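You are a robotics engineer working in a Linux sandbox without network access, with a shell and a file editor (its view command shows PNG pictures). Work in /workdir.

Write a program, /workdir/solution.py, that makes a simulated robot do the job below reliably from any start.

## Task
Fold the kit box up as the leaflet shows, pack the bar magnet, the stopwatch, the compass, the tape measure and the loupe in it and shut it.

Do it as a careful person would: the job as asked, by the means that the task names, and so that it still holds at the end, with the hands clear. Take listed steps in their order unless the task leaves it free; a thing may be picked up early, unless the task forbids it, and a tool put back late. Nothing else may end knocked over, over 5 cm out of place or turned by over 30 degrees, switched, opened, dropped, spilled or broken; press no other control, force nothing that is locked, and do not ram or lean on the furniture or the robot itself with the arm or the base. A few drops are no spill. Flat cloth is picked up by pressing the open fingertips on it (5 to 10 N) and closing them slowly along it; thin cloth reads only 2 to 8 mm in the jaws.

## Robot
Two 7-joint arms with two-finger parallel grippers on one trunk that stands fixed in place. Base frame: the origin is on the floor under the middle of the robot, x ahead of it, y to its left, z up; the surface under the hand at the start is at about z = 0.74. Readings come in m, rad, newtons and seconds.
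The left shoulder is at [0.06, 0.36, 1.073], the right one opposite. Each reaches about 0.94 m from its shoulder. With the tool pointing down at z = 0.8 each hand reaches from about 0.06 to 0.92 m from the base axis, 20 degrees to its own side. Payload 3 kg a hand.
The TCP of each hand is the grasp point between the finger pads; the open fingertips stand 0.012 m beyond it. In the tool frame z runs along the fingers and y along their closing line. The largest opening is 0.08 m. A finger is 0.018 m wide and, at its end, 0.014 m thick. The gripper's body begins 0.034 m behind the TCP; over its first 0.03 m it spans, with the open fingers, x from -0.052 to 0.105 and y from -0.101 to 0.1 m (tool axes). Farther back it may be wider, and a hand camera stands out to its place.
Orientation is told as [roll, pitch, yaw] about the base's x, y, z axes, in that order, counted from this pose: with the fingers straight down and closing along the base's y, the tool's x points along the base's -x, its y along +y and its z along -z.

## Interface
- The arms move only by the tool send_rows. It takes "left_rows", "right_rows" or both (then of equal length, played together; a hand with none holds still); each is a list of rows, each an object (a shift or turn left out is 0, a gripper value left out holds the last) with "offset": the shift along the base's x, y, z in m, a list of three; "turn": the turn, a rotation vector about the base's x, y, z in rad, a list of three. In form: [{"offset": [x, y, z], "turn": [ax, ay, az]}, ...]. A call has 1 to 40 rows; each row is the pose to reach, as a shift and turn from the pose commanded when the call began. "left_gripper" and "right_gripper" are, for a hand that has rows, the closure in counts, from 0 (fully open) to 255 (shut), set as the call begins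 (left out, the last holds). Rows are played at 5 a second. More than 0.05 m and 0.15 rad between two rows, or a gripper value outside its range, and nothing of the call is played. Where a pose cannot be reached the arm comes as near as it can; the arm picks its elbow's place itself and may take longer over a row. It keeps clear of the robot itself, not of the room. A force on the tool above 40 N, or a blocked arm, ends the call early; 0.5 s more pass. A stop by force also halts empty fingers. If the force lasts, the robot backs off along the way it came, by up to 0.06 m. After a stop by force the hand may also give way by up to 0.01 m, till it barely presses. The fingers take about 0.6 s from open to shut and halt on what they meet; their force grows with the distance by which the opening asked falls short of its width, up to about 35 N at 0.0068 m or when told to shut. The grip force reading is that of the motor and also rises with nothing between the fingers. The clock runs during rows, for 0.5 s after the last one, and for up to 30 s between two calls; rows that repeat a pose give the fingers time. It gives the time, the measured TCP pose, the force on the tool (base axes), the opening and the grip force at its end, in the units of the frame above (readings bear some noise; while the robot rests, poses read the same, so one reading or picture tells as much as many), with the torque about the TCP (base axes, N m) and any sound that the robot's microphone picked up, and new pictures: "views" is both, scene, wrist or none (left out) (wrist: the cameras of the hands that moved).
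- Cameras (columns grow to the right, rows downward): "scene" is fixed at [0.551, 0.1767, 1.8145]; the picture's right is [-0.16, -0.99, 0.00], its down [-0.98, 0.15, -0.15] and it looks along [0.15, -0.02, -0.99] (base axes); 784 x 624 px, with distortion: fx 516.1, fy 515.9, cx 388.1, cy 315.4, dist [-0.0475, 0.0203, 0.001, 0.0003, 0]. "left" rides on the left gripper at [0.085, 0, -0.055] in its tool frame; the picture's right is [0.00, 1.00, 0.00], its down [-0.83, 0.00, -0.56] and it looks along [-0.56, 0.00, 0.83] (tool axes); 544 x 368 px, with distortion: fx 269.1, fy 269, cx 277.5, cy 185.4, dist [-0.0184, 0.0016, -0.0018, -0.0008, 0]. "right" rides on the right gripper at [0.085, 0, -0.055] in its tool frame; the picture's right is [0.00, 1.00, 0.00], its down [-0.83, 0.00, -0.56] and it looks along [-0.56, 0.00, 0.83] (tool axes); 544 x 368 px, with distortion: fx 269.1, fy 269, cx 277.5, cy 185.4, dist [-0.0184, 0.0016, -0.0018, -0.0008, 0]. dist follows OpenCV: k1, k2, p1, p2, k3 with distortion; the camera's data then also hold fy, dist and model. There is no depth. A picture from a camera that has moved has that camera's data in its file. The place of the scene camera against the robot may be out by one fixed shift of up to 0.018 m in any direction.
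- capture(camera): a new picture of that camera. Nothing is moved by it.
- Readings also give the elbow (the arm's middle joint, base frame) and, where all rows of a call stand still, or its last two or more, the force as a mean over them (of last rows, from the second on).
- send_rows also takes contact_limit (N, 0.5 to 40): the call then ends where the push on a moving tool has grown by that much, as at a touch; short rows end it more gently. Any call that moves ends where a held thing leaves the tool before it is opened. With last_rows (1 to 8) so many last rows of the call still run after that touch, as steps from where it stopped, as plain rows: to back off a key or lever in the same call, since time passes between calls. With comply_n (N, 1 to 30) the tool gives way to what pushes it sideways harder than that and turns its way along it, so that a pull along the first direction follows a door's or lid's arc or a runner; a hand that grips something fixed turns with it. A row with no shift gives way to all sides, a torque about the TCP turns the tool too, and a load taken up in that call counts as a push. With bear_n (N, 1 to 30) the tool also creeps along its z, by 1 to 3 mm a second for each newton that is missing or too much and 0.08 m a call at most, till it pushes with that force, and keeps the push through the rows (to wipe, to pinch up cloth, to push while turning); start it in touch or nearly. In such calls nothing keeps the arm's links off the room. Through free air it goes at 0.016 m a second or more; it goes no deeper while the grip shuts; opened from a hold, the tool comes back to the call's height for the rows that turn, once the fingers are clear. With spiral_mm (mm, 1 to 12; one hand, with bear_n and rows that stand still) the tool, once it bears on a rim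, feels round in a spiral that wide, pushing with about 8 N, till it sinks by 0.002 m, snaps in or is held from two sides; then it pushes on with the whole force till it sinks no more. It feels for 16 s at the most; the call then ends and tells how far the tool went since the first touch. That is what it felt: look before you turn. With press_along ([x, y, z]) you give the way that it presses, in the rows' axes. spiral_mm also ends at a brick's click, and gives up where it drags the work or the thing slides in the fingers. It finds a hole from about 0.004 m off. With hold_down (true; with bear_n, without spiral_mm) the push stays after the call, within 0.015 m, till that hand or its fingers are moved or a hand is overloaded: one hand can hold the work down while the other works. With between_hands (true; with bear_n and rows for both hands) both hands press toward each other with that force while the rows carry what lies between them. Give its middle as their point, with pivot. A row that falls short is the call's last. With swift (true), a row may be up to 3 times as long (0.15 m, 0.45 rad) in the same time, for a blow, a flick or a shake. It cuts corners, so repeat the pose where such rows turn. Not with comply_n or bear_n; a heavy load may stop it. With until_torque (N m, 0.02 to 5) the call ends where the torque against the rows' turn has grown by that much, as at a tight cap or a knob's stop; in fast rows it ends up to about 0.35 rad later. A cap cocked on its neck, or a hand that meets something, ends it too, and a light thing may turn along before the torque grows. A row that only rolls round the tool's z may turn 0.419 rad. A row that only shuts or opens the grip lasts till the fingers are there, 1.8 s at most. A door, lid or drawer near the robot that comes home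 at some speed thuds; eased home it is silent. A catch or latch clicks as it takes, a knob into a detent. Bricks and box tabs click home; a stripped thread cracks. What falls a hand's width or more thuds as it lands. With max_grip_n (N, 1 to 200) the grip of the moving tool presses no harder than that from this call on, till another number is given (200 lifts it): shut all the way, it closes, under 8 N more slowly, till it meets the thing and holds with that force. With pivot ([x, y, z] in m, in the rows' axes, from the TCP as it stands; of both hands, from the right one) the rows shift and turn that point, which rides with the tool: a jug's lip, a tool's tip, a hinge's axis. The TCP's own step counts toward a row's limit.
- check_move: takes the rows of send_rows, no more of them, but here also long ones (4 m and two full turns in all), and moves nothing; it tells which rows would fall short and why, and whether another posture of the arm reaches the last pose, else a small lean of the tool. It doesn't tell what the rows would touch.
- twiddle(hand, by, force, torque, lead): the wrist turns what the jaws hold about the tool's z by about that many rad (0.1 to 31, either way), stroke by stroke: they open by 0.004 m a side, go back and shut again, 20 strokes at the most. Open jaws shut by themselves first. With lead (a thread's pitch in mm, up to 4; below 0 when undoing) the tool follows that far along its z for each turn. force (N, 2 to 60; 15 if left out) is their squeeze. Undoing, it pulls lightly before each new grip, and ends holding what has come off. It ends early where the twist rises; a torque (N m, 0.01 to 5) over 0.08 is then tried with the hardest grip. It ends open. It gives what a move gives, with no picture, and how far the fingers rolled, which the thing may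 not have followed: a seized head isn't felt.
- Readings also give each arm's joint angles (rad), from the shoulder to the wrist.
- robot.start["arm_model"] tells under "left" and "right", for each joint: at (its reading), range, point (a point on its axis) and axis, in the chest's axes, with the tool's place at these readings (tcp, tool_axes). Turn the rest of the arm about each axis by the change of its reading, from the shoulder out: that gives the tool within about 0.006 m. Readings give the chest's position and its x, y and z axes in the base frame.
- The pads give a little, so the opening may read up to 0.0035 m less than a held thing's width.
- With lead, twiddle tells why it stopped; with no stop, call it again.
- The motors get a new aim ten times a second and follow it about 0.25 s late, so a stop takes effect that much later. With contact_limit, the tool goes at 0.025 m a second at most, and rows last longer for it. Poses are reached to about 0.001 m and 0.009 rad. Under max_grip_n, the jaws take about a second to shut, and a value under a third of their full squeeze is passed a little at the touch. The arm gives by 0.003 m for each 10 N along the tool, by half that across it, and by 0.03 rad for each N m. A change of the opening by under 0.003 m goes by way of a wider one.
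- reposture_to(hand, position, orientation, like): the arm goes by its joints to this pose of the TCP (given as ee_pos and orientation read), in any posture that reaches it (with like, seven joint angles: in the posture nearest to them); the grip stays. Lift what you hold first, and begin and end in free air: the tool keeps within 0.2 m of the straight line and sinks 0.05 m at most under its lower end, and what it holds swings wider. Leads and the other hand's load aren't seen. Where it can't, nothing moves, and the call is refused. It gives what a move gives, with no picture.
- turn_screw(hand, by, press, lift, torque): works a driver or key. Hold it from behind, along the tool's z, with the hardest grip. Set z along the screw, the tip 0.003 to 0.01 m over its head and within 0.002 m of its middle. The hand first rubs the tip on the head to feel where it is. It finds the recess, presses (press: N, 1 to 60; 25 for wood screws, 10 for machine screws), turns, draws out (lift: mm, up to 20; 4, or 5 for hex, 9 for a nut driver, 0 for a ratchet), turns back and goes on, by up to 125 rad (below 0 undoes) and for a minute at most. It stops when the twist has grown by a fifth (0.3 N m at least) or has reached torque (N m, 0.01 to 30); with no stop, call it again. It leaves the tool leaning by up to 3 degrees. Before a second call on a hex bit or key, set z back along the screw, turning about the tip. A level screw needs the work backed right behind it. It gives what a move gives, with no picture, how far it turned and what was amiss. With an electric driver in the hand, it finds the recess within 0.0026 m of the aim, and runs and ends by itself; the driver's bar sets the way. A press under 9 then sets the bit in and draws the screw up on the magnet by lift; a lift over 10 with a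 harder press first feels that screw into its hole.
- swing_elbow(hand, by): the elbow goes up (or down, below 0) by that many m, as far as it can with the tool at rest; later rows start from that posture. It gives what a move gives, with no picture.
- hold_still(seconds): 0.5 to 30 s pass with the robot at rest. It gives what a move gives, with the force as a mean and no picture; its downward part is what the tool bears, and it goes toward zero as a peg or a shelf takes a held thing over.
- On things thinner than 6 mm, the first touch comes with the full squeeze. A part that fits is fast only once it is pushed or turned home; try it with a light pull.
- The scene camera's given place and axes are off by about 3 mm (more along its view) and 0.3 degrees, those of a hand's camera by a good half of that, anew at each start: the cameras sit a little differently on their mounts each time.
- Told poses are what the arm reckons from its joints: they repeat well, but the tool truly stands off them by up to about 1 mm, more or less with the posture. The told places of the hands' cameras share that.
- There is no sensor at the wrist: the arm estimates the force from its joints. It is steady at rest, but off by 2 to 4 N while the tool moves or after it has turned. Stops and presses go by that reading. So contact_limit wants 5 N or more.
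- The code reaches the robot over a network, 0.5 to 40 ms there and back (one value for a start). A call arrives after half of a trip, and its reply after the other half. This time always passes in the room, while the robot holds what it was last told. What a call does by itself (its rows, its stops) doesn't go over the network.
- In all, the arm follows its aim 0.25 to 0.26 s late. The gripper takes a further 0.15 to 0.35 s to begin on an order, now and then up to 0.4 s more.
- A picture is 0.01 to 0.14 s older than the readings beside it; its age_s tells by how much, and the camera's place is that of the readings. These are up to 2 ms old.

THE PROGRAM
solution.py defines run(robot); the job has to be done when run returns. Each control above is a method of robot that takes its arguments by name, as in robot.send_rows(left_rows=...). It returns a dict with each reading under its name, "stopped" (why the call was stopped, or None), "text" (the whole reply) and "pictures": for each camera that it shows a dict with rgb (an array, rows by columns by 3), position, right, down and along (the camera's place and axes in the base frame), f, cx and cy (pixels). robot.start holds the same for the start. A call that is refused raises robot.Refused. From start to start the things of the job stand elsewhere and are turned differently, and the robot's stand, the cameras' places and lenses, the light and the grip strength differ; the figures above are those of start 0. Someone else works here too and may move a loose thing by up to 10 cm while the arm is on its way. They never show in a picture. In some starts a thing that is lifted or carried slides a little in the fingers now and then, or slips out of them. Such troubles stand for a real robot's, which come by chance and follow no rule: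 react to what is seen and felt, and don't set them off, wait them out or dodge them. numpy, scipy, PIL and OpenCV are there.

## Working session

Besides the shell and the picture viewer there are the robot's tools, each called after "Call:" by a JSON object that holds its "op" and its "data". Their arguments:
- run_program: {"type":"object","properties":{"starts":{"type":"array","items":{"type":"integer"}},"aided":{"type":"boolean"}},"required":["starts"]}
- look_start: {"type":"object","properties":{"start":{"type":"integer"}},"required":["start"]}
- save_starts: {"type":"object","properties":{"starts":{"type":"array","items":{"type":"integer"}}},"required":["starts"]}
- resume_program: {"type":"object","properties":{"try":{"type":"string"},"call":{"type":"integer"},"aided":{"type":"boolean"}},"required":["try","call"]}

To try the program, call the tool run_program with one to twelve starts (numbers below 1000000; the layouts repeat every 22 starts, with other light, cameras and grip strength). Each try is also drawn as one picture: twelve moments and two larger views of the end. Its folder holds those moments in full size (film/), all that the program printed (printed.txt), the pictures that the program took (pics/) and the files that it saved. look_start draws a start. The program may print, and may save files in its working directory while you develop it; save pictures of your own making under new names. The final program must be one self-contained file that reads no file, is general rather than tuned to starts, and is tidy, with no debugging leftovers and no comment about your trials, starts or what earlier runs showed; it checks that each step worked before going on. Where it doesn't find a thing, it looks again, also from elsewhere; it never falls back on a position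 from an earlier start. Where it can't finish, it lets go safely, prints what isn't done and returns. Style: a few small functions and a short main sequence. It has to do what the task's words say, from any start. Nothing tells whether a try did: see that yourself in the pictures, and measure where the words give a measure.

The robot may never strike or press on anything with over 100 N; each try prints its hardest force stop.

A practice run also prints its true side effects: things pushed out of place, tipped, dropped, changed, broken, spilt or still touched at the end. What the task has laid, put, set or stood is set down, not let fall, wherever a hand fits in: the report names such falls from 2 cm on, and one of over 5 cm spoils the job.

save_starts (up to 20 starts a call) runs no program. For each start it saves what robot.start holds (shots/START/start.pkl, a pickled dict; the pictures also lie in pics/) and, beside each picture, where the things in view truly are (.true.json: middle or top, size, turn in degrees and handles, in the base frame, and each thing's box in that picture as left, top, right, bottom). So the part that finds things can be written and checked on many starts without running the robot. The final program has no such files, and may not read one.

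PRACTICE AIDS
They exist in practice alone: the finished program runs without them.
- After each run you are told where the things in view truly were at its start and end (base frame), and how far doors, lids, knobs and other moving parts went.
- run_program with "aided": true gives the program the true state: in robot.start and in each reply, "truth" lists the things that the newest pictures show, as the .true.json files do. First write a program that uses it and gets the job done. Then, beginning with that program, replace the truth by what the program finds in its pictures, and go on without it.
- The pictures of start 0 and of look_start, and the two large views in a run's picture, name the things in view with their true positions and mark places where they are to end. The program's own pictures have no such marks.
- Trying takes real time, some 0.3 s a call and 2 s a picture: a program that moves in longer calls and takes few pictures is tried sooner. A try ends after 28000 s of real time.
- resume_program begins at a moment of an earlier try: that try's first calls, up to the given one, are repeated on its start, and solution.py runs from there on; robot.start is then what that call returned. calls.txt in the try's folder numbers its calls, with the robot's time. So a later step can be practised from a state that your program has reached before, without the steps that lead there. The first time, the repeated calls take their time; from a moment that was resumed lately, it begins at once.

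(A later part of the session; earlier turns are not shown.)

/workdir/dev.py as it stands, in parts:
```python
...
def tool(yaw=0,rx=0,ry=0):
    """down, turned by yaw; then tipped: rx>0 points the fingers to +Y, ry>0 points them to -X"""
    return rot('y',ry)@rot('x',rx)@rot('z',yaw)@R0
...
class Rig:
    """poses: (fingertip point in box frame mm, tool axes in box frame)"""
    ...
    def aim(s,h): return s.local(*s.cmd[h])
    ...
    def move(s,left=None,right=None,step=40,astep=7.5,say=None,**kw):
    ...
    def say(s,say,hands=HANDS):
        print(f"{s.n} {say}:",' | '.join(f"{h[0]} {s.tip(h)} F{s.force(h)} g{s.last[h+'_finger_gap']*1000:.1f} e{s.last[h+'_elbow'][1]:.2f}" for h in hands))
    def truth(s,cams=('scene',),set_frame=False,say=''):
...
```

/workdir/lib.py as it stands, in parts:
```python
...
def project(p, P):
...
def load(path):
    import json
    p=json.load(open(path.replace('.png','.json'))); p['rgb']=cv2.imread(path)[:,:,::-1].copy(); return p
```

Call:
{"op": "resume_program", "data": {"try": "runs/016_start0", "call": 30, "aided": true}}

```text
start 0: the program ran to its end; ended at 125 s after 13 calls; force stops 0; side effects: kit box is still touched; picture: runs/017_start0/film.png
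truly, at the start (base frame, m): kit box middle [0.732, 0.029, 0.741], turned 177.0 degrees; bar magnet middle [0.75, 0.37, 0.748], turned -79.0 degrees; kit box inside top [0.732, 0.027, 0.743], turned 177.0 degrees; stopwatch middle [0.815, -0.362, 0.748], turned -69.0 degrees; compass middle [0.585, 0.304, 0.748], turned -109.0 degrees; tape measure middle [0.905, 0.254, 0.749], turned -109.0 degrees; loupe middle [0.684, -0.37, 0.751], turned -77.0 degrees; kit box right lid wing middle [0.62, -0.179, 0.741], turned to 0.0 degrees (shut 90.0, open 0.0); kit box lid flap middle [0.717, -0.278, 0.741], turned to 0.0 degrees (shut 90.0, open 0.0); kit box lid middle [0.722, -0.18, 0.741], turned to 0.0 degrees (shut 90.0, open 0.0); kit box right back ear middle [0.615, -0.073, 0.741], turned to 0.0 degrees (shut 90.0, open 0.0); kit box left lid wing middle [0.824, -0.188, 0.741], turned to 0.0 degrees (shut 90.0, open 0.0); kit box back wall middle [0.727, -0.078, 0.741], turned to -0.0 degrees (shut 90.0, open 0.0); kit box right front ear middle [0.625, 0.142, 0.741], turned to -0.0 degrees (shut 90.0, open 0.0); kit box left back ear middle [0.839, -0.083, 0.741], turned to 0.0 degrees (shut 90.0, open 0.0); kit box inner wall middle [0.74, 0.193, 0.741], turned to -0.0 degrees (shut 90.0, open 0.0)
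truly, at the end (base frame, m): kit box middle [0.614, 0.036, 0.741], turned 174.0 degrees; bar magnet middle [0.75, 0.37, 0.748], turned -79.0 degrees; kit box inside top [0.614, 0.035, 0.743], turned 174.0 degrees; stopwatch middle [0.815, -0.362, 0.748], turned -69.0 degrees; compass middle [0.585, 0.304, 0.748], turned -109.0 degrees; tape measure middle [0.905, 0.254, 0.749], turned -109.0 degrees; loupe middle [0.684, -0.37, 0.751], turned -77.0 degrees; kit box back wall middle [0.603, -0.07, 0.741], turned to 0.2 degrees (shut 90.0, open 0.0); kit box right side middle [0.527, 0.045, 0.767], turned to 88.3 degrees (shut 90.0, open 0.0); kit box right front ear middle [0.526, 0.151, 0.767], turned to -25.0 degrees (shut 90.0, open 0.0); kit box left back ear middle [0.715, -0.081, 0.742], turned to 1.3 degrees (shut 90.0, open 0.0); kit box left side middle [0.726, 0.025, 0.742], turned to 0.2 degrees (shut 90.0, open 0.0); kit box right back ear middle [0.505, -0.057, 0.767], turned to -24.0 degrees (shut 90.0, open 0.0); kit box lid middle [0.593, -0.172, 0.742], turned to -0.1 degrees (shut 90.0, open 0.0); kit box front wall middle [0.625, 0.143, 0.742], turned to 0.0 degrees (shut 90.0, open 0.0); kit box left lid wing middle [0.694, -0.185, 0.742], turned to 0.0 degrees (shut 90.0, open 0.0)
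truly, parts that move: kit box right lid wing turns from 90 (shut) to 0 (open) degrees: 0 at the start, 0 to 0 on the way, 0 at the end; kit box lid flap turns from 90 (shut) to 0 (open) degrees: 0 at the start, 0 to 0 on the way, 0 at the end; kit box lid turns from 90 (shut) to 0 (open) degrees: 0 at the start, -0.2 to 0 on the way, -0.1 at the end; kit box right back ear turns from 90 (shut) to 0 (open) degrees: 0 at the start, -51.5 to 0.1 on the way, -24 at the end; kit box left lid wing turns from 90 (shut) to 0 (open) degrees: 0 at the start, 0 to 0 on the way, 0 at the end; kit box back wall turns from 90 (shut) to 0 (open) degrees: -0 at the start, -0 to 3.2 on the way, 0.2 at the end; kit box right front ear turns from 90 (shut) to 0 (open) degrees: -0 at the start, -52.6 to -0 on the way, -25 at the end; kit box left back ear turns from 90 (shut) to 0 (open) degrees: 0 at the start, 0 to 3 on the way, 1.3 at the end
   T  box [0.613, 0.037, 0.741] yaw -5.2 tilt 0 nS=63 fBE=1
   T rest box [0.613, 0.037, 0.741] yaw -5.2 tilt 0 nS=62 fBE=1
3 at120: l [-75.4  39.6  35.6] F[-4.6 -0.4  1.5] g0.0 e0.25
   T  box [0.613, 0.037, 0.741] yaw -5.2 tilt 0 nS=120 fBE=1
   T rest box [0.613, 0.037, 0.741] yaw -5.6 tilt 0 nS=71 fBE=1
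5 at120: l [-75.7  39.6  35.8] F[-3.7  0.3  2.1] g0.0 e0.25
   T  box [0.613, 0.037, 0.741] yaw -5.6 tilt 0 nS=119 fBE=1
   T rest box [0.613, 0.037, 0.741] yaw -5.6 tilt 0 nS=71 fBE=1
7 at140: l [-65.1  39.8  28.3] F[-7.7  1.   5.3] g0.0 e0.25
   T  box [0.613, 0.037, 0.741] yaw -5.6 tilt 0 nS=138 nFE=-6 nBE=-6 fBE=1
   T rest box [0.613, 0.037, 0.741] yaw -5.6 tilt 0 nS=76 nFE=-1 nBE=-1 fBE=1
9 at160: l [-58.6  39.3  20.5] F[-10.    1.9  14. ] g0.0 e0.24
   T  box [0.614, 0.036, 0.741] yaw -6.0 tilt 0 nS=151 nFE=-43 nBE=-43 fBE=1
   T rest box [0.614, 0.037, 0.741] yaw -5.6 tilt 0 nS=83 nFE=-20 nBE=-20 fBE=1
11 at175: l [-56.9  39.3  17.8] F[-20.2   4.3  30.5] g0.0 e0.24
   T  box [0.614, 0.036, 0.741] yaw -6.0 tilt 0 nS=155 nFE=-53 nBE=-52 fBE=1
   T rest box [0.614, 0.036, 0.741] yaw -5.6 tilt 0 nS=88 nFE=-25 nBE=-24 fBE=1
```

```bash
cd /workdir
python3 - <<'EOF'
import pickle,numpy as np,cv2
from lib import *
# table front edge / wall in all starts: brown edge band next to grey top, from wrist pictures
out=[]
for s in range(22):
    st=pickle.load(open(f'shots/{s}/start.pkl','rb')); row=[]
    p=st['pictures']['left']
    xs=np.arange(0.44,0.62,0.001)
    for y in (0.0,0.2,0.42):
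        P=np.stack([xs,np.full_like(xs,y),np.full_like(xs,0.74)],-1)
        uv=project(p,P); ok=(uv[:,0]>0)&(uv[:,0]<543)&(uv[:,1]>0)&(uv[:,1]<367)
        c=cv2.remap(cv2.GaussianBlur(p['rgb'],(3,3),0),uv[None,:,0].astype(np.float32),uv[None,:,1].astype(np.float32),cv2.INTER_LINEAR)[0].astype(float)
        sat=(c[:,0]-c[:,2])/(c.sum(1)+1); grey=(sat<0.09)&ok
        i=np.argmax(grey); row.append(round(xs[i],3) if grey.any() and i>0 and ok[i-1] else None)
    out.append(row)
print(out)
EOF
cat > e1.py <<'EOF'
def press(g,h,pose,force,z0=9,**kw):
    p,R=pose; p=np.array(p,float)
    g.move(**{h:[(np.r_[p[:2],z0+25],R),(np.r_[p[:2],z0+6],R),(np.r_[p[:2],z0],R)]})
    g.move(**{h:(np.r_[p[:2],z0-10],R)},contact_limit=5,step=0.8)
    g.move(**{h:[g.aim(h)]*6},bear_n=force,press_along=(0,0,-1),**kw)
def lift(g,h,dz=30):
    p,R=g.aim(h); g.move(**{h:[(p+(0,0,8),R),(p+(0,0,dz),R)]})
def run(robot):
    g=Rig(robot); g.truth((None,),True)
    for R,F,step,d in ((tool(90),20,10,40),(tool(90,rx=20),20,10,40),(tool(90,rx=20),20,3,40),(tool(90,rx=10),20,25,45)):
        x0=g.o[0]
        press(g,'right',((0,-60,0),R),F)
        p,R=g.aim('right')
        g.move(right=(p+(-d,0,0),R),step=step,bear_n=F,press_along=(0,0,-1),say='drag')
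        lift(g,'right')
        g.truth(set_frame=True); print('moved',(x0-g.o[0])*1000,'of',d)
EOF
cat dev.py e1.py > solution.py
```

```text
[[np.float64(0.525), None, np.float64(0.461)], [np.float64(0.524), np.float64(0.524), None], [None, np.float64(0.528), np.float64(0.529)], [np.float64(0.525), np.float64(0.525), np.float64(0.524)], [np.float64(0.527), np.float64(0.527), np.float64(0.528)], [np.float64(0.528), np.float64(0.527), None], [np.float64(0.526), np.float64(0.527), None], [np.float64(0.525), np.float64(0.525), None], [np.float64(0.529), None, None], [None, np.float64(0.524), np.float64(0.524)], [None, None, None], [np.float64(0.526), np.float64(0.526), np.float64(0.527)], [np.float64(0.523), np.float64(0.524), None], [np.float64(0.526), np.float64(0.527), None], [None, np.float64(0.525), None], [np.float64(0.527), np.float64(0.526), np.float64(0.526)], [None, None, None], [None, None, None], [np.float64(0.524), np.float64(0.525), None], [np.float64(0.441), None, None], [np.float64(0.528), np.float64(0.479), np.float64(0.479)], [None, np.float64(0.527), np.float64(0.527)]]
```

Call:
{"op": "run_program", "data": {"starts": [0], "aided": true}}

```text
start 0: the program ran to its end; ended at 35 s after 24 calls; force stops 2, the hardest at 40 N; side effects: none; picture: runs/018_start0/film.png
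truly, at the start (base frame, m): kit box middle [0.732, 0.029, 0.741], turned 177.0 degrees; bar magnet middle [0.75, 0.37, 0.748], turned -79.0 degrees; kit box inside top [0.732, 0.027, 0.743], turned 177.0 degrees; stopwatch middle [0.815, -0.362, 0.748], turned -69.0 degrees; compass middle [0.585, 0.304, 0.748], turned -109.0 degrees; tape measure middle [0.905, 0.254, 0.749], turned -109.0 degrees; loupe middle [0.684, -0.37, 0.751], turned -77.0 degrees; kit box right lid wing middle [0.62, -0.179, 0.741], turned to 0.0 degrees (shut 90.0, open 0.0); kit box lid flap middle [0.717, -0.278, 0.741], turned to 0.0 degrees (shut 90.0, open 0.0); kit box lid middle [0.722, -0.18, 0.741], turned to 0.0 degrees (shut 90.0, open 0.0); kit box right back ear middle [0.615, -0.073, 0.741], turned to 0.0 degrees (shut 90.0, open 0.0); kit box left lid wing middle [0.824, -0.188, 0.741], turned to 0.0 degrees (shut 90.0, open 0.0); kit box back wall middle [0.727, -0.078, 0.741], turned to -0.0 degrees (shut 90.0, open 0.0); kit box right front ear middle [0.625, 0.142, 0.741], turned to -0.0 degrees (shut 90.0, open 0.0); kit box left back ear middle [0.839, -0.083, 0.741], turned to 0.0 degrees (shut 90.0, open 0.0); kit box inner wall middle [0.74, 0.193, 0.741], turned to -0.0 degrees (shut 90.0, open 0.0)
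truly, at the end (base frame, m): kit box middle [0.605, 0.036, 0.741], turned 176.0 degrees; bar magnet middle [0.75, 0.37, 0.748], turned -79.0 degrees; kit box inside top [0.604, 0.034, 0.743], turned 176.0 degrees; stopwatch middle [0.815, -0.362, 0.748], turned -69.0 degrees; compass middle [0.585, 0.304, 0.748], turned -109.0 degrees; tape measure middle [0.905, 0.254, 0.749], turned -109.0 degrees; loupe middle [0.684, -0.37, 0.751], turned -77.0 degrees; kit box back wall middle [0.597, -0.071, 0.742], turned to 0.1 degrees (shut 90.0, open 0.0); kit box right back ear middle [0.485, -0.063, 0.742], turned to 0.9 degrees (shut 90.0, open 0.0); kit box right side middle [0.493, 0.044, 0.742], turned to 0.8 degrees (shut 90.0, open 0.0); kit box left back ear middle [0.709, -0.078, 0.742], turned to 0.5 degrees (shut 90.0, open 0.0); kit box left side middle [0.716, 0.028, 0.742], turned to 0.7 degrees (shut 90.0, open 0.0); kit box lid middle [0.59, -0.173, 0.742], turned to -0.1 degrees (shut 90.0, open 0.0); kit box front wall middle [0.612, 0.143, 0.742], turned to 0.2 degrees (shut 90.0, open 0.0); kit box right lid wing middle [0.488, -0.169, 0.742], turned to 0.1 degrees (shut 90.0, open 0.0); kit box left lid wing middle [0.691, -0.183, 0.742], turned to 0.1 degrees (shut 90.0, open 0.0)
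truly, parts that move: kit box right lid wing turns from 90 (shut) to 0 (open) degrees: 0 at the start, 0 to 0.1 on the way, 0.1 at the end; kit box lid flap turns from 90 (shut) to 0 (open) degrees: 0 at the start, 0 to 0 on the way, 0 at the end; kit box lid turns from 90 (shut) to 0 (open) degrees: 0 at the start, -0.3 to 0 on the way, -0.1 at the end; kit box right back ear turns from 90 (shut) to 0 (open) degrees: 0 at the start, 0 to 1.3 on the way, 0.9 at the end; kit box left lid wing turns from 90 (shut) to 0 (open) degrees: 0 at the start, 0 to 0.1 on the way, 0.1 at the end; kit box back wall turns from 90 (shut) to 0 (open) degrees: -0 at the start, -0 to 0.2 on the way, 0.1 at the end; kit box right front ear turns from 90 (shut) to 0 (open) degrees: -0 at the start, -0 to -0 on the way, -0 at the end; kit box left back ear turns from 90 (shut) to 0 (open) degrees: 0 at the start, 0 to 0.5 on the way, 0.5 at the end
   T  box [0.732, 0.029, 0.741] yaw -2.6 tilt 0 
4 drag: r [-32.4 -58.9   2.9] F[ 9.8  0.4 20.5] g78.7 e-0.26
   T  box [0.698, 0.03, 0.741] yaw -2.6 tilt 0 nS=1 nBE=1
moved 34.00000000000003 of 40
10 drag: r [-33.1 -60.2   5.8] F[ 8.2 -0.3 19.1] g79.4 e-0.33
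  ! 11 None ['stopped in row 2 (right hand): the force on the tool passed its limit at 40 N (the readings are from after the stop); the commanded pose is now the measured one']
   T  box [0.666, 0.031, 0.741] yaw -3.0 tilt 0 nS=1 nBE=1
moved 31.99999999999992 of 40
16 drag: r [-33.8 -58.8   5.8] F[ 9.3  0.4 21.6] g79.4 e-0.33
   T  box [0.63, 0.034, 0.741] yaw -3.4 tilt 0 nS=1 nBE=1
moved 36.00000000000003 of 40
  ! 22 drag ['stopped in row 2 (right hand): the force on the tool passed its limit at 40 N (the readings are from after the stop); the commanded pose is now the measured one']
22 drag: r [-32.6 -59.1   4.7] F[-0.2 -2.8  1.8] g79.9 e-0.29
   T  box [0.605, 0.036, 0.741] yaw -4.3 tilt 0 nS=1 fS=1 nBE=1
moved 25.00000000000002 of 45
```

```bash
cd /workdir && echo ---- && cat dev.py && echo ---- && cat e1.py && ls runs | tail -5
```

```text
----
import numpy as np, cv2
from scipy.spatial.transform import Rotation as Rot
np.set_printoptions(precision=1, suppress=True, linewidth=200)
R0 = np.diag([-1., 1., -1.])
TABLE=0.74
HANDS=('left','right')
def ori2R(o): return Rot.from_euler('xyz', o).as_matrix() @ R0
def rot(axis,deg):
    a=np.array({'x':(1,0,0),'y':(0,1,0),'z':(0,0,1)}[axis] if isinstance(axis,str) else axis,float)
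    return Rot.from_rotvec(a/np.linalg.norm(a)*np.radians(deg)).as_matrix()
def tool(yaw=0,rx=0,ry=0):
    """down, turned by yaw; then tipped: rx>0 points the fingers to +Y, ry>0 points them to -X"""
    return rot('y',ry)@rot('x',rx)@rot('z',yaw)@R0
SHORT={'kit box right side':'nS','kit box left side':'fS','kit box right front ear':'nFE','kit box left front ear':'fFE','kit box right back ear':'nBE','kit box left back ear':'fBE','kit box front wall':'FW','kit box wall top':'WT','kit box inner wall':'IW','kit box back wall':'BW','kit box lid':'LID','kit box right lid wing':'nW','kit box left lid wing':'fW','kit box lid flap':'FL'}
class Rig:
    """poses: (fingertip point in box frame mm, tool axes in box frame)"""
    def __init__(s, robot):
        s.r=robot; s.last=robot.start; s.cmd={}; s.dirty={}; s.n=0
        for h in HANDS: s.sync(h)
        s.o=np.array([0.7,0.05,TABLE]); s.B=np.eye(3); s.T={}
    def sync(s,h):
        R=ori2R(s.last[h+'_orientation']); F=np.array(s.last[h+'_wrist_force'],float)
        if np.linalg.norm(F)<4: F*=0
        s.cmd[h]=(np.array(s.last[h+'_ee_pos'],float)-R@((R.T@F)*[1.5e-4,1.5e-4,3e-4]),R)
    def world(s,pose):
        p,R=pose; R=s.B@R
        return s.o+s.B@np.array(p,float)/1000-0.012*R[:,2],R
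    def local(s,p,R): return s.B.T@(p+0.012*R[:,2]-s.o)*1000,s.B.T@R
    def tip(s,h): return s.local(np.array(s.last[h+'_ee_pos']),ori2R(s.last[h+'_orientation']))[0]
    def aim(s,h): return s.local(*s.cmd[h])
    def force(s,h): return s.B.T@np.array(s.last[h+'_wrist_force'])
    def move(s,left=None,right=None,step=40,astep=7.5,say=None,**kw):
        paths={h:[s.cmd[h]]+[s.world(q) for q in (P if isinstance(P,list) else [P])] for h,P in (('left',left),('right',right)) if P is not None}
        L=max(len(P) for P in paths.values())
        for P in paths.values(): P+= [P[-1]]*(L-len(P))
        seq={h:[] for h in paths}
        for i in range(1,L):
            rv={h:Rot.from_matrix(P[i][1]@P[i-1][1].T).as_rotvec() for h,P in paths.items()}
            n=max(1,max(int(np.ceil(max(np.linalg.norm(P[i][0]-P[i-1][0])*1000/step,np.degrees(np.linalg.norm(rv[h]))/astep)-1e-6)) for h,P in paths.items()))
            for h,P in paths.items():
                for k in range(1,n+1): seq[h].append((P[i-1][0]+(P[i][0]-P[i-1][0])*k/n,Rot.from_rotvec(rv[h]*k/n).as_matrix()@P[i-1][1]))
        N=len(next(iter(seq.values())))
        if 'press_along' in kw: kw['press_along']=list(s.B@np.array(kw['press_along'],float))
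        for a in range(0,N,40):
            rows={h+'_rows':[{'offset':[float(v) for v in p-s.cmd[h][0]],'turn':[float(v) for v in Rot.from_matrix(R@s.cmd[h][1].T).as_rotvec()]} for p,R in q[a:a+40]] for h,q in seq.items()}
            o=s.last=s.r.send_rows(**rows,**kw); s.n+=1
            odd=[l for l in o['text'].split('\n') if not l.startswith(('time','left_','right_','chest','left joints','right joints','stops so far','truth','hardest press'))]
            bad=o['stopped'] or any('reach' in l or 'short' in l for l in odd)
            for h,q in seq.items():
                if bad or 'bear_n' in kw or 'comply_n' in kw: s.sync(h); s.dirty[h]=not o['stopped']
                elif s.dirty.get(h) and np.linalg.norm(s.force(h))<3: s.sync(h); s.dirty[h]=False
                else: s.cmd[h]=q[a:a+40][-1]
            odd=[l for l in odd if "as much as was asked" not in l]
            if odd: print('  !',s.n,say,[l[:230] for l in odd])
            if bad: break
        if say: s.say(say,list(paths))
        return not bad
    def say(s,say,hands=HANDS):
        print(f"{s.n} {say}:",' | '.join(f"{h[0]} {s.tip(h)} F{s.force(h)} g{s.last[h+'_finger_gap']*1000:.1f} e{s.last[h+'_elbow'][1]:.2f}" for h in hands))
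    def truth(s,cams=('scene',),set_frame=False,say=''):
        T={}
        for c in cams:
            o=s.r.capture(camera=c) if c else s.last; s.n+=bool(c)
            tr=o.get('truth') or []
            for t in (tr['things'] if isinstance(tr,dict) else tr): T[t['name']]=t
        s.T=T; b=T.get('kit box')
        if b:
            yaw=b['yaw']%360-180
            far=T.get('kit box back wall'); 
            for n in ('kit box lid flap','kit box lid'):
                if n in T and abs(T[n]['pivot'][2]-0.741)<0.004 and abs(T[n]['now'])<10:
                    d=np.array(b['centre'])-T[n]['pivot']; yaw=np.degrees(np.arctan2(-d[0],d[1])); break
            if set_frame: s.o=np.array([b['centre'][0],b['centre'][1],TABLE]); s.B=rot('z',yaw)
            print(f"   T {say} box {b['centre']} yaw {yaw:.1f} tilt {b['tilt']}",' '.join(f"{v}={T[k]['now']:.0f}" for k,v in SHORT.items() if k in T and abs(T[k]['now'])>0.5))
        return T
----
def press(g,h,pose,force,z0=9,**kw):
    p,R=pose; p=np.array(p,float)
    g.move(**{h:[(np.r_[p[:2],z0+25],R),(np.r_[p[:2],z0+6],R),(np.r_[p[:2],z0],R)]})
    g.move(**{h:(np.r_[p[:2],z0-10],R)},contact_limit=5,step=0.8)
    g.move(**{h:[g.aim(h)]*6},bear_n=force,press_along=(0,0,-1),**kw)
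def lift(g,h,dz=30):
    p,R=g.aim(h); g.move(**{h:[(p+(0,0,8),R),(p+(0,0,dz),R)]})
def run(robot):
    g=Rig(robot); g.truth((None,),True)
    for R,F,step,d in ((tool(90),20,10,40),(tool(90,rx=20),20,10,40),(tool(90,rx=20),20,3,40),(tool(90,rx=10),20,25,45)):
        x0=g.o[0]
        press(g,'right',((0,-60,0),R),F)
        p,R=g.aim('right')
        g.move(right=(p+(-d,0,0),R),step=step,bear_n=F,press_along=(0,0,-1),say='drag')
        lift(g,'right')
        g.truth(set_frame=True); print('moved',(x0-g.o[0])*1000,'of',d)
014_start0
015_start0
016_start0
017_start0
018_start0
```

View /workdir/start0/pics/000_scene.png

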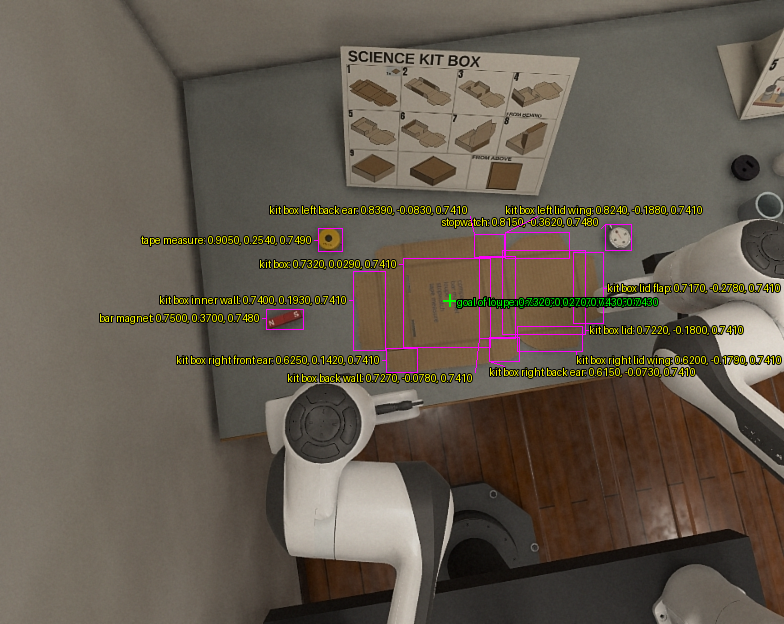

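```bash
cd /workdir && sed -n '/^def press/,$p' runs/017_start0/solution.py && tail -22 runs/017_start0/printed.txt | cut -c1-200 && sed -n '/^def press/,$p' runs/016_start0/solution.py | tail -22; cut -c1-100 runs/016_start0/calls.txt | tail -30
```

```text
   T  box [0.613, 0.037, 0.741] yaw -5.2 tilt 0 nS=63 fBE=1
   T rest box [0.613, 0.037, 0.741] yaw -5.2 tilt 0 nS=62 fBE=1
3 at120: l [-75.4  39.6  35.6] F[-4.6 -0.4  1.5] g0.0 e0.25
   T  box [0.613, 0.037, 0.741] yaw -5.2 tilt 0 nS=120 fBE=1
   T rest box [0.613, 0.037, 0.741] yaw -5.6 tilt 0 nS=71 fBE=1
5 at120: l [-75.7  39.6  35.8] F[-3.7  0.3  2.1] g0.0 e0.25
   T  box [0.613, 0.037, 0.741] yaw -5.6 tilt 0 nS=119 fBE=1
   T rest box [0.613, 0.037, 0.741] yaw -5.6 tilt 0 nS=71 fBE=1
7 at140: l [-65.1  39.8  28.3] F[-7.7  1.   5.3] g0.0 e0.25
   T  box [0.613, 0.037, 0.741] yaw -5.6 tilt 0 nS=138 nFE=-6 nBE=-6 fBE=1
   T rest box [0.613, 0.037, 0.741] yaw -5.6 tilt 0 nS=76 nFE=-1 nBE=-1 fBE=1
9 at160: l [-58.6  39.3  20.5] F[-10.    1.9  14. ] g0.0 e0.24
   T  box [0.614, 0.036, 0.741] yaw -6.0 tilt 0 nS=151 nFE=-43 nBE=-43 fBE=1
   T rest box [0.614, 0.037, 0.741] yaw -5.6 tilt 0 nS=83 nFE=-20 nBE=-20 fBE=1
11 at175: l [-56.9  39.3  17.8] F[-20.2   4.3  30.5] g0.0 e0.24
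   T  box [0.614, 0.036, 0.741] yaw -6.0 tilt 0 nS=155 nFE=-53 nBE=-52 fBE=1
   T rest box [0.614, 0.036, 0.741] yaw -5.6 tilt 0 nS=88 nFE=-25 nBE=-24 fBE=1
4 6.1 s send_rows
5 8.0 s send_rows
6 8.0 s capture
7 9.2 s send_rows
8 9.2 s capture
9 10.3 s send_rows
10 11.2 s send_rows
11 12.4 s send_rows
12 14.0 s send_rows
13 15.5 s send_rows
14 17.6 s send_rows
15 17.6 s capture
16 19.2 s send_rows
17 19.2 s capture
18 21.3 s send_rows
19 22.1 s swing_elbow
20 24.4 s send_rows
21 27.1 s send_rows
22 29.6 s send_rows
23 33.4 s send_rows
24 36.9 s send_rows
25 41.7 s send_rows
26 45.2 s send_rows
27 49.5 s send_rows
28 53.1 s send_rows
29 57.2 s send_rows
30 60.8 s send_rows
31 91.3 s hold_still
32 91.3 s capture
33 91.3 s capture
```

```bash
cd /workdir && sed -n '/^class Rig/,$p' runs/017_start0/solution.py | sed -n '/^def /,$p'; echo; sed -n '/^class Rig/,$p' runs/016_start0/solution.py | sed -n '/^def /,$p'; cut -c1-100 runs/017_start0/calls.txt | tail -32 | tr '\n' ';'; ls runs/017_start0 runs/017_start0/film
```

```text
def nearpose(phi,beta=72,s=12,Y=40,off=0):
    ph,b=np.radians(phi),np.radians(beta)
    u=np.array([-np.cos(ph),0,np.sin(ph)]); n=np.array([-np.sin(ph),0,-np.cos(ph)]); H=np.array([-86.6,Y,2.5])
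    d=np.array([-np.cos(b),0,np.sin(b)])
    e=H+51.6*u+1.5*n-s*(d if phi<beta else u)
    R=tool(0,ry=-(90-beta))
    return (e+(8.8+off)*R[:,0],R)
def run(robot):
    g=Rig(robot); g.truth(set_frame=True)
    def back(a):
        g.move(left=[nearpose(x,off=3) for x in np.arange(a,49,-10)]+[nearpose(50,off=4)]*2,step=8,views='both'); g.truth((None,),say='rest')
    back(60)
    for a,hold in ((120,20),(120,0),(140,0),(160,0),(175,0)):
        g.move(left=[nearpose(x,off=-2) for x in np.arange(60,a+1,5)]+[nearpose(a,off=-2)]*3,step=5,say=f'at{a}',views='both'); g.truth((None,))
        if hold: robot.hold_still(seconds=hold)
        back(a)

def nearpose(phi,beta=72,s=12,Y=40,off=0):
    ph,b=np.radians(phi),np.radians(beta)
    u=np.array([-np.cos(ph),0,np.sin(ph)]); n=np.array([-np.sin(ph),0,-np.cos(ph)]); H=np.array([-86.6,Y,2.5])
    d=np.array([-np.cos(b),0,np.sin(b)])
    e=H+51.6*u+1.5*n-s*(d if phi<beta else u)
    R=tool(0,ry=-(90-beta))
    return (e+(8.8+off)*R[:,0],R)
def run(robot):
    g=Rig(robot); g.truth(set_frame=True)
    p,R=nearpose(0,off=8)
    g.move(left=(p+(0,0,70),R),left_gripper=255,say='over')
    g.last=robot.swing_elbow(hand='left',by=0.05); g.say('swung'); print(g.last['left_elbow'])
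    g.move(left=(p,R),step=10,say='under')
    a0=0
    for a in (30,60,90,110,125):
        g.move(left=[nearpose(x) for x in np.arange(a0,a+1,5)]+[nearpose(a)]*3,step=5,say=f'at{a}',views='both'); g.truth((None,))
        a0=max(0,a-55)
        g.move(left=[nearpose(x) for x in np.arange(a,a0-1,-5)]+[nearpose(a0,off=4)]*3,step=5,say='back',views='both'); g.truth((None,))
    robot.hold_still(seconds=30); g.truth(('scene','left'))
12 14.0 s send_rows;13 15.5 s send_rows;14 17.6 s send_rows;15 17.6 s capture;16 19.2 s send_rows;17 19.2 s capture;18 21.3 s send_rows;19 22.1 s swing_elbow;20 24.4 s send_rows;21 27.1 s send_rows;22 29.6 s send_rows;23 33.4 s send_rows;24 36.9 s send_rows;25 41.7 s send_rows;26 45.2 s send_rows;27 49.5 s send_rows;28 53.1 s send_rows;29 57.2 s send_rows;30 60.8 s send_rows;31 60.8 s capture;32 62.4 s send_rows;33 66.5 s send_rows;34 87.0 s hold_still;35 89.9 s send_rows;36 94.1 s send_rows;37 97.0 s send_rows;38 102.0 s send_rows;39 105.3 s send_rows;40 111.1 s send_rows;41 114.8 s send_rows;42 121.2 s send_rows;43 125.1 s send_rows;runs/017_start0:
calls.txt
film
film.png
pics
printed.txt
solution.py

runs/017_start0/film:
00_18s.png
01_30s.png
02_45s.png
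03_53s.png
04_61s.png
05_66s.png
06_90s.png
07_97s.png
08_105s.png
09_111s.png
10_121s.png
11_125s.png
```

```bash
cd /workdir && cat > e1.py <<'EOF'
def nearpose(phi,beta=72,s=12,Y=40,off=0):
    ph,b=np.radians(phi),np.radians(beta)
    u=np.array([-np.cos(ph),0,np.sin(ph)]); n=np.array([-np.sin(ph),0,-np.cos(ph)]); H=np.array([-86.6,Y,2.5])
    d=np.array([-np.cos(b),0,np.sin(b)])
    e=H+51.6*u+1.5*n-s*(d if phi<beta else u)
    R=tool(0,ry=-(90-beta))
    return (e+(8.8+off)*R[:,0],R)
def run(robot):
    import time
    g=Rig(robot); g.truth(set_frame=True)
    def back(a):
        g.move(left=[nearpose(x,off=3) for x in np.arange(a,39,-10)]+[nearpose(40,off=4)]*2,step=8); g.truth(say='rest')
    a0=0
    for a,hold in ((120,0),(120,5),(120,25),(120,60),(120,210)):
        t=time.time()
        g.move(left=[nearpose(x,off=-2) for x in np.arange(a0,a+1,5)]+[nearpose(a,off=-2)]*3,step=5,say=f'at{a} hold {hold}'); a0=50
        while hold>0:
            g.last=robot.hold_still(seconds=min(30,hold)); hold-=30
        g.say('end hold',['left']); g.truth()
        back(a); print('real',time.time()-t)
    for i in range(4): robot.hold_still(seconds=30)
    g.truth()
EOF
cat dev.py e1.py > solution.py
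```

```text
(no output)
```

Call:
{"op": "resume_program", "data": {"try": "runs/016_start0", "call": 20, "aided": true}}

```text
start 0: the program ran to its end; ended at 494 s after 37 calls; force stops 0; side effects: kit box is still touched; picture: runs/019_start0/film.png
truly, at the start (base frame, m): kit box middle [0.732, 0.029, 0.741], turned 177.0 degrees; bar magnet middle [0.75, 0.37, 0.748], turned -79.0 degrees; kit box inside top [0.732, 0.027, 0.743], turned 177.0 degrees; stopwatch middle [0.815, -0.362, 0.748], turned -69.0 degrees; compass middle [0.585, 0.304, 0.748], turned -109.0 degrees; tape measure middle [0.905, 0.254, 0.749], turned -109.0 degrees; loupe middle [0.684, -0.37, 0.751], turned -77.0 degrees; kit box right lid wing middle [0.62, -0.179, 0.741], turned to 0.0 degrees (shut 90.0, open 0.0); kit box lid flap middle [0.717, -0.278, 0.741], turned to 0.0 degrees (shut 90.0, open 0.0); kit box lid middle [0.722, -0.18, 0.741], turned to 0.0 degrees (shut 90.0, open 0.0); kit box right back ear middle [0.615, -0.073, 0.741], turned to 0.0 degrees (shut 90.0, open 0.0); kit box left lid wing middle [0.824, -0.188, 0.741], turned to 0.0 degrees (shut 90.0, open 0.0); kit box back wall middle [0.727, -0.078, 0.741], turned to -0.0 degrees (shut 90.0, open 0.0); kit box right front ear middle [0.625, 0.142, 0.741], turned to -0.0 degrees (shut 90.0, open 0.0); kit box left back ear middle [0.839, -0.083, 0.741], turned to 0.0 degrees (shut 90.0, open 0.0); kit box inner wall middle [0.74, 0.193, 0.741], turned to -0.0 degrees (shut 90.0, open 0.0)
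truly, at the end (base frame, m): kit box middle [0.612, 0.037, 0.741], turned 175.0 degrees; bar magnet middle [0.75, 0.37, 0.748], turned -79.0 degrees; kit box inside top [0.612, 0.035, 0.743], turned 175.0 degrees; stopwatch middle [0.815, -0.362, 0.748], turned -69.0 degrees; compass middle [0.585, 0.304, 0.748], turned -109.0 degrees; tape measure middle [0.905, 0.254, 0.749], turned -109.0 degrees; loupe middle [0.684, -0.37, 0.751], turned -77.0 degrees; kit box back wall middle [0.602, -0.07, 0.741], turned to 0.2 degrees (shut 90.0, open 0.0); kit box right side middle [0.517, 0.045, 0.766], turned to 70.1 degrees (shut 90.0, open 0.0); kit box right front ear middle [0.527, 0.153, 0.766], turned to 0.0 degrees (shut 90.0, open 0.0); kit box left back ear middle [0.714, -0.079, 0.742], turned to 1.0 degrees (shut 90.0, open 0.0); kit box left side middle [0.724, 0.027, 0.742], turned to 0.2 degrees (shut 90.0, open 0.0); kit box right back ear middle [0.508, -0.061, 0.765], turned to 0.1 degrees (shut 90.0, open 0.0); kit box lid middle [0.593, -0.171, 0.742], turned to -0.2 degrees (shut 90.0, open 0.0); kit box front wall middle [0.622, 0.144, 0.742], turned to -0.0 degrees (shut 90.0, open 0.0); kit box left lid wing middle [0.694, -0.184, 0.742], turned to 0.0 degrees (shut 90.0, open 0.0)
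truly, parts that move: kit box right lid wing turns from 90 (shut) to 0 (open) degrees: 0 at the start, 0 to 0 on the way, 0 at the end; kit box lid flap turns from 90 (shut) to 0 (open) degrees: 0 at the start, 0 to 0 on the way, 0 at the end; kit box lid turns from 90 (shut) to 0 (open) degrees: 0 at the start, -0.2 to 0 on the way, -0.2 at the end; kit box right back ear turns from 90 (shut) to 0 (open) degrees: 0 at the start, 0 to 0.1 on the way, 0.1 at the end; kit box left lid wing turns from 90 (shut) to 0 (open) degrees: 0 at the start, 0 to 0 on the way, 0 at the end; kit box back wall turns from 90 (shut) to 0 (open) degrees: -0 at the start, -0 to 0.2 on the way, 0.2 at the end; kit box right front ear turns from 90 (shut) to 0 (open) degrees: -0 at the start, -0 to -0 on the way, 0 at the end; kit box left back ear turns from 90 (shut) to 0 (open) degrees: 0 at the start, 0 to 1.4 on the way, 1 at the end
   T  box [0.611, 0.037, 0.741] yaw -4.8 tilt 0 
2 at120 hold 0: l [-76.4  39.8  35.5] F[-3.4  0.1  1.8] g0.0 e0.26
2 end hold: l [-76.4  39.8  35.5] F[-3.4  0.1  1.8] g0.0 e0.26
   T  box [0.612, 0.037, 0.741] yaw -5.2 tilt 0 nS=118 fBE=1
   T rest box [0.612, 0.037, 0.741] yaw -5.2 tilt 0 nS=60 fBE=1
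real 11.543634176254272
6 at120 hold 5: l [-76.3  39.8  35.3] F[-5.4 -0.   2.2] g0.0 e0.26
6 end hold: l [-76.2  39.8  35.3] F[-5.2 -0.1  1.7] g0.0 e0.26
   T  box [0.612, 0.037, 0.741] yaw -5.2 tilt 0 nS=118 fBE=1
   T rest box [0.612, 0.037, 0.741] yaw -5.2 tilt 0 nS=69 fBE=1
real 14.448648929595947
10 at120 hold 25: l [-75.5  39.8  34.9] F[-3.9  0.4  1.8] g0.0 e0.26
10 end hold: l [-75.4  39.7  35. ] F[-3.8  0.7  1.5] g0.0 e0.26
   T  box [0.612, 0.037, 0.741] yaw -4.8 tilt 0 nS=119 fBE=1
   T rest box [0.612, 0.037, 0.741] yaw -4.8 tilt 0 nS=70 fBE=1
real 27.3241548538208
14 at120 hold 60: l [-75.8  39.6  35.1] F[-3.9 -0.   1.1] g0.0 e0.26
14 end hold: l [-75.9  39.4  35.2] F[-3.3  0.   1.8] g0.0 e0.26
   T  box [0.612, 0.037, 0.741] yaw -4.8 tilt 0 nS=118 fBE=1
   T rest box [0.612, 0.037, 0.741] yaw -4.8 tilt 0 nS=70 fBE=1
real 73.63298487663269
18 at120 hold 210: l [-75.4  39.4  35. ] F[-4.5  0.4  1.1] g0.0 e0.26
18 end hold: l [-76.1  39.4  35.5] F[-2.8 -0.1  1.3] g0.0 e0.26
   T  box [0.613, 0.037, 0.741] yaw -5.2 tilt 0 nS=117 fBE=1
   T rest box [0.613, 0.037, 0.741] yaw -5.2 tilt 0 nS=70 fBE=1
real 215.8716950416565
   T  box [0.612, 0.037, 0.741] yaw -5.2 tilt 0 nS=70 fBE=1
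```

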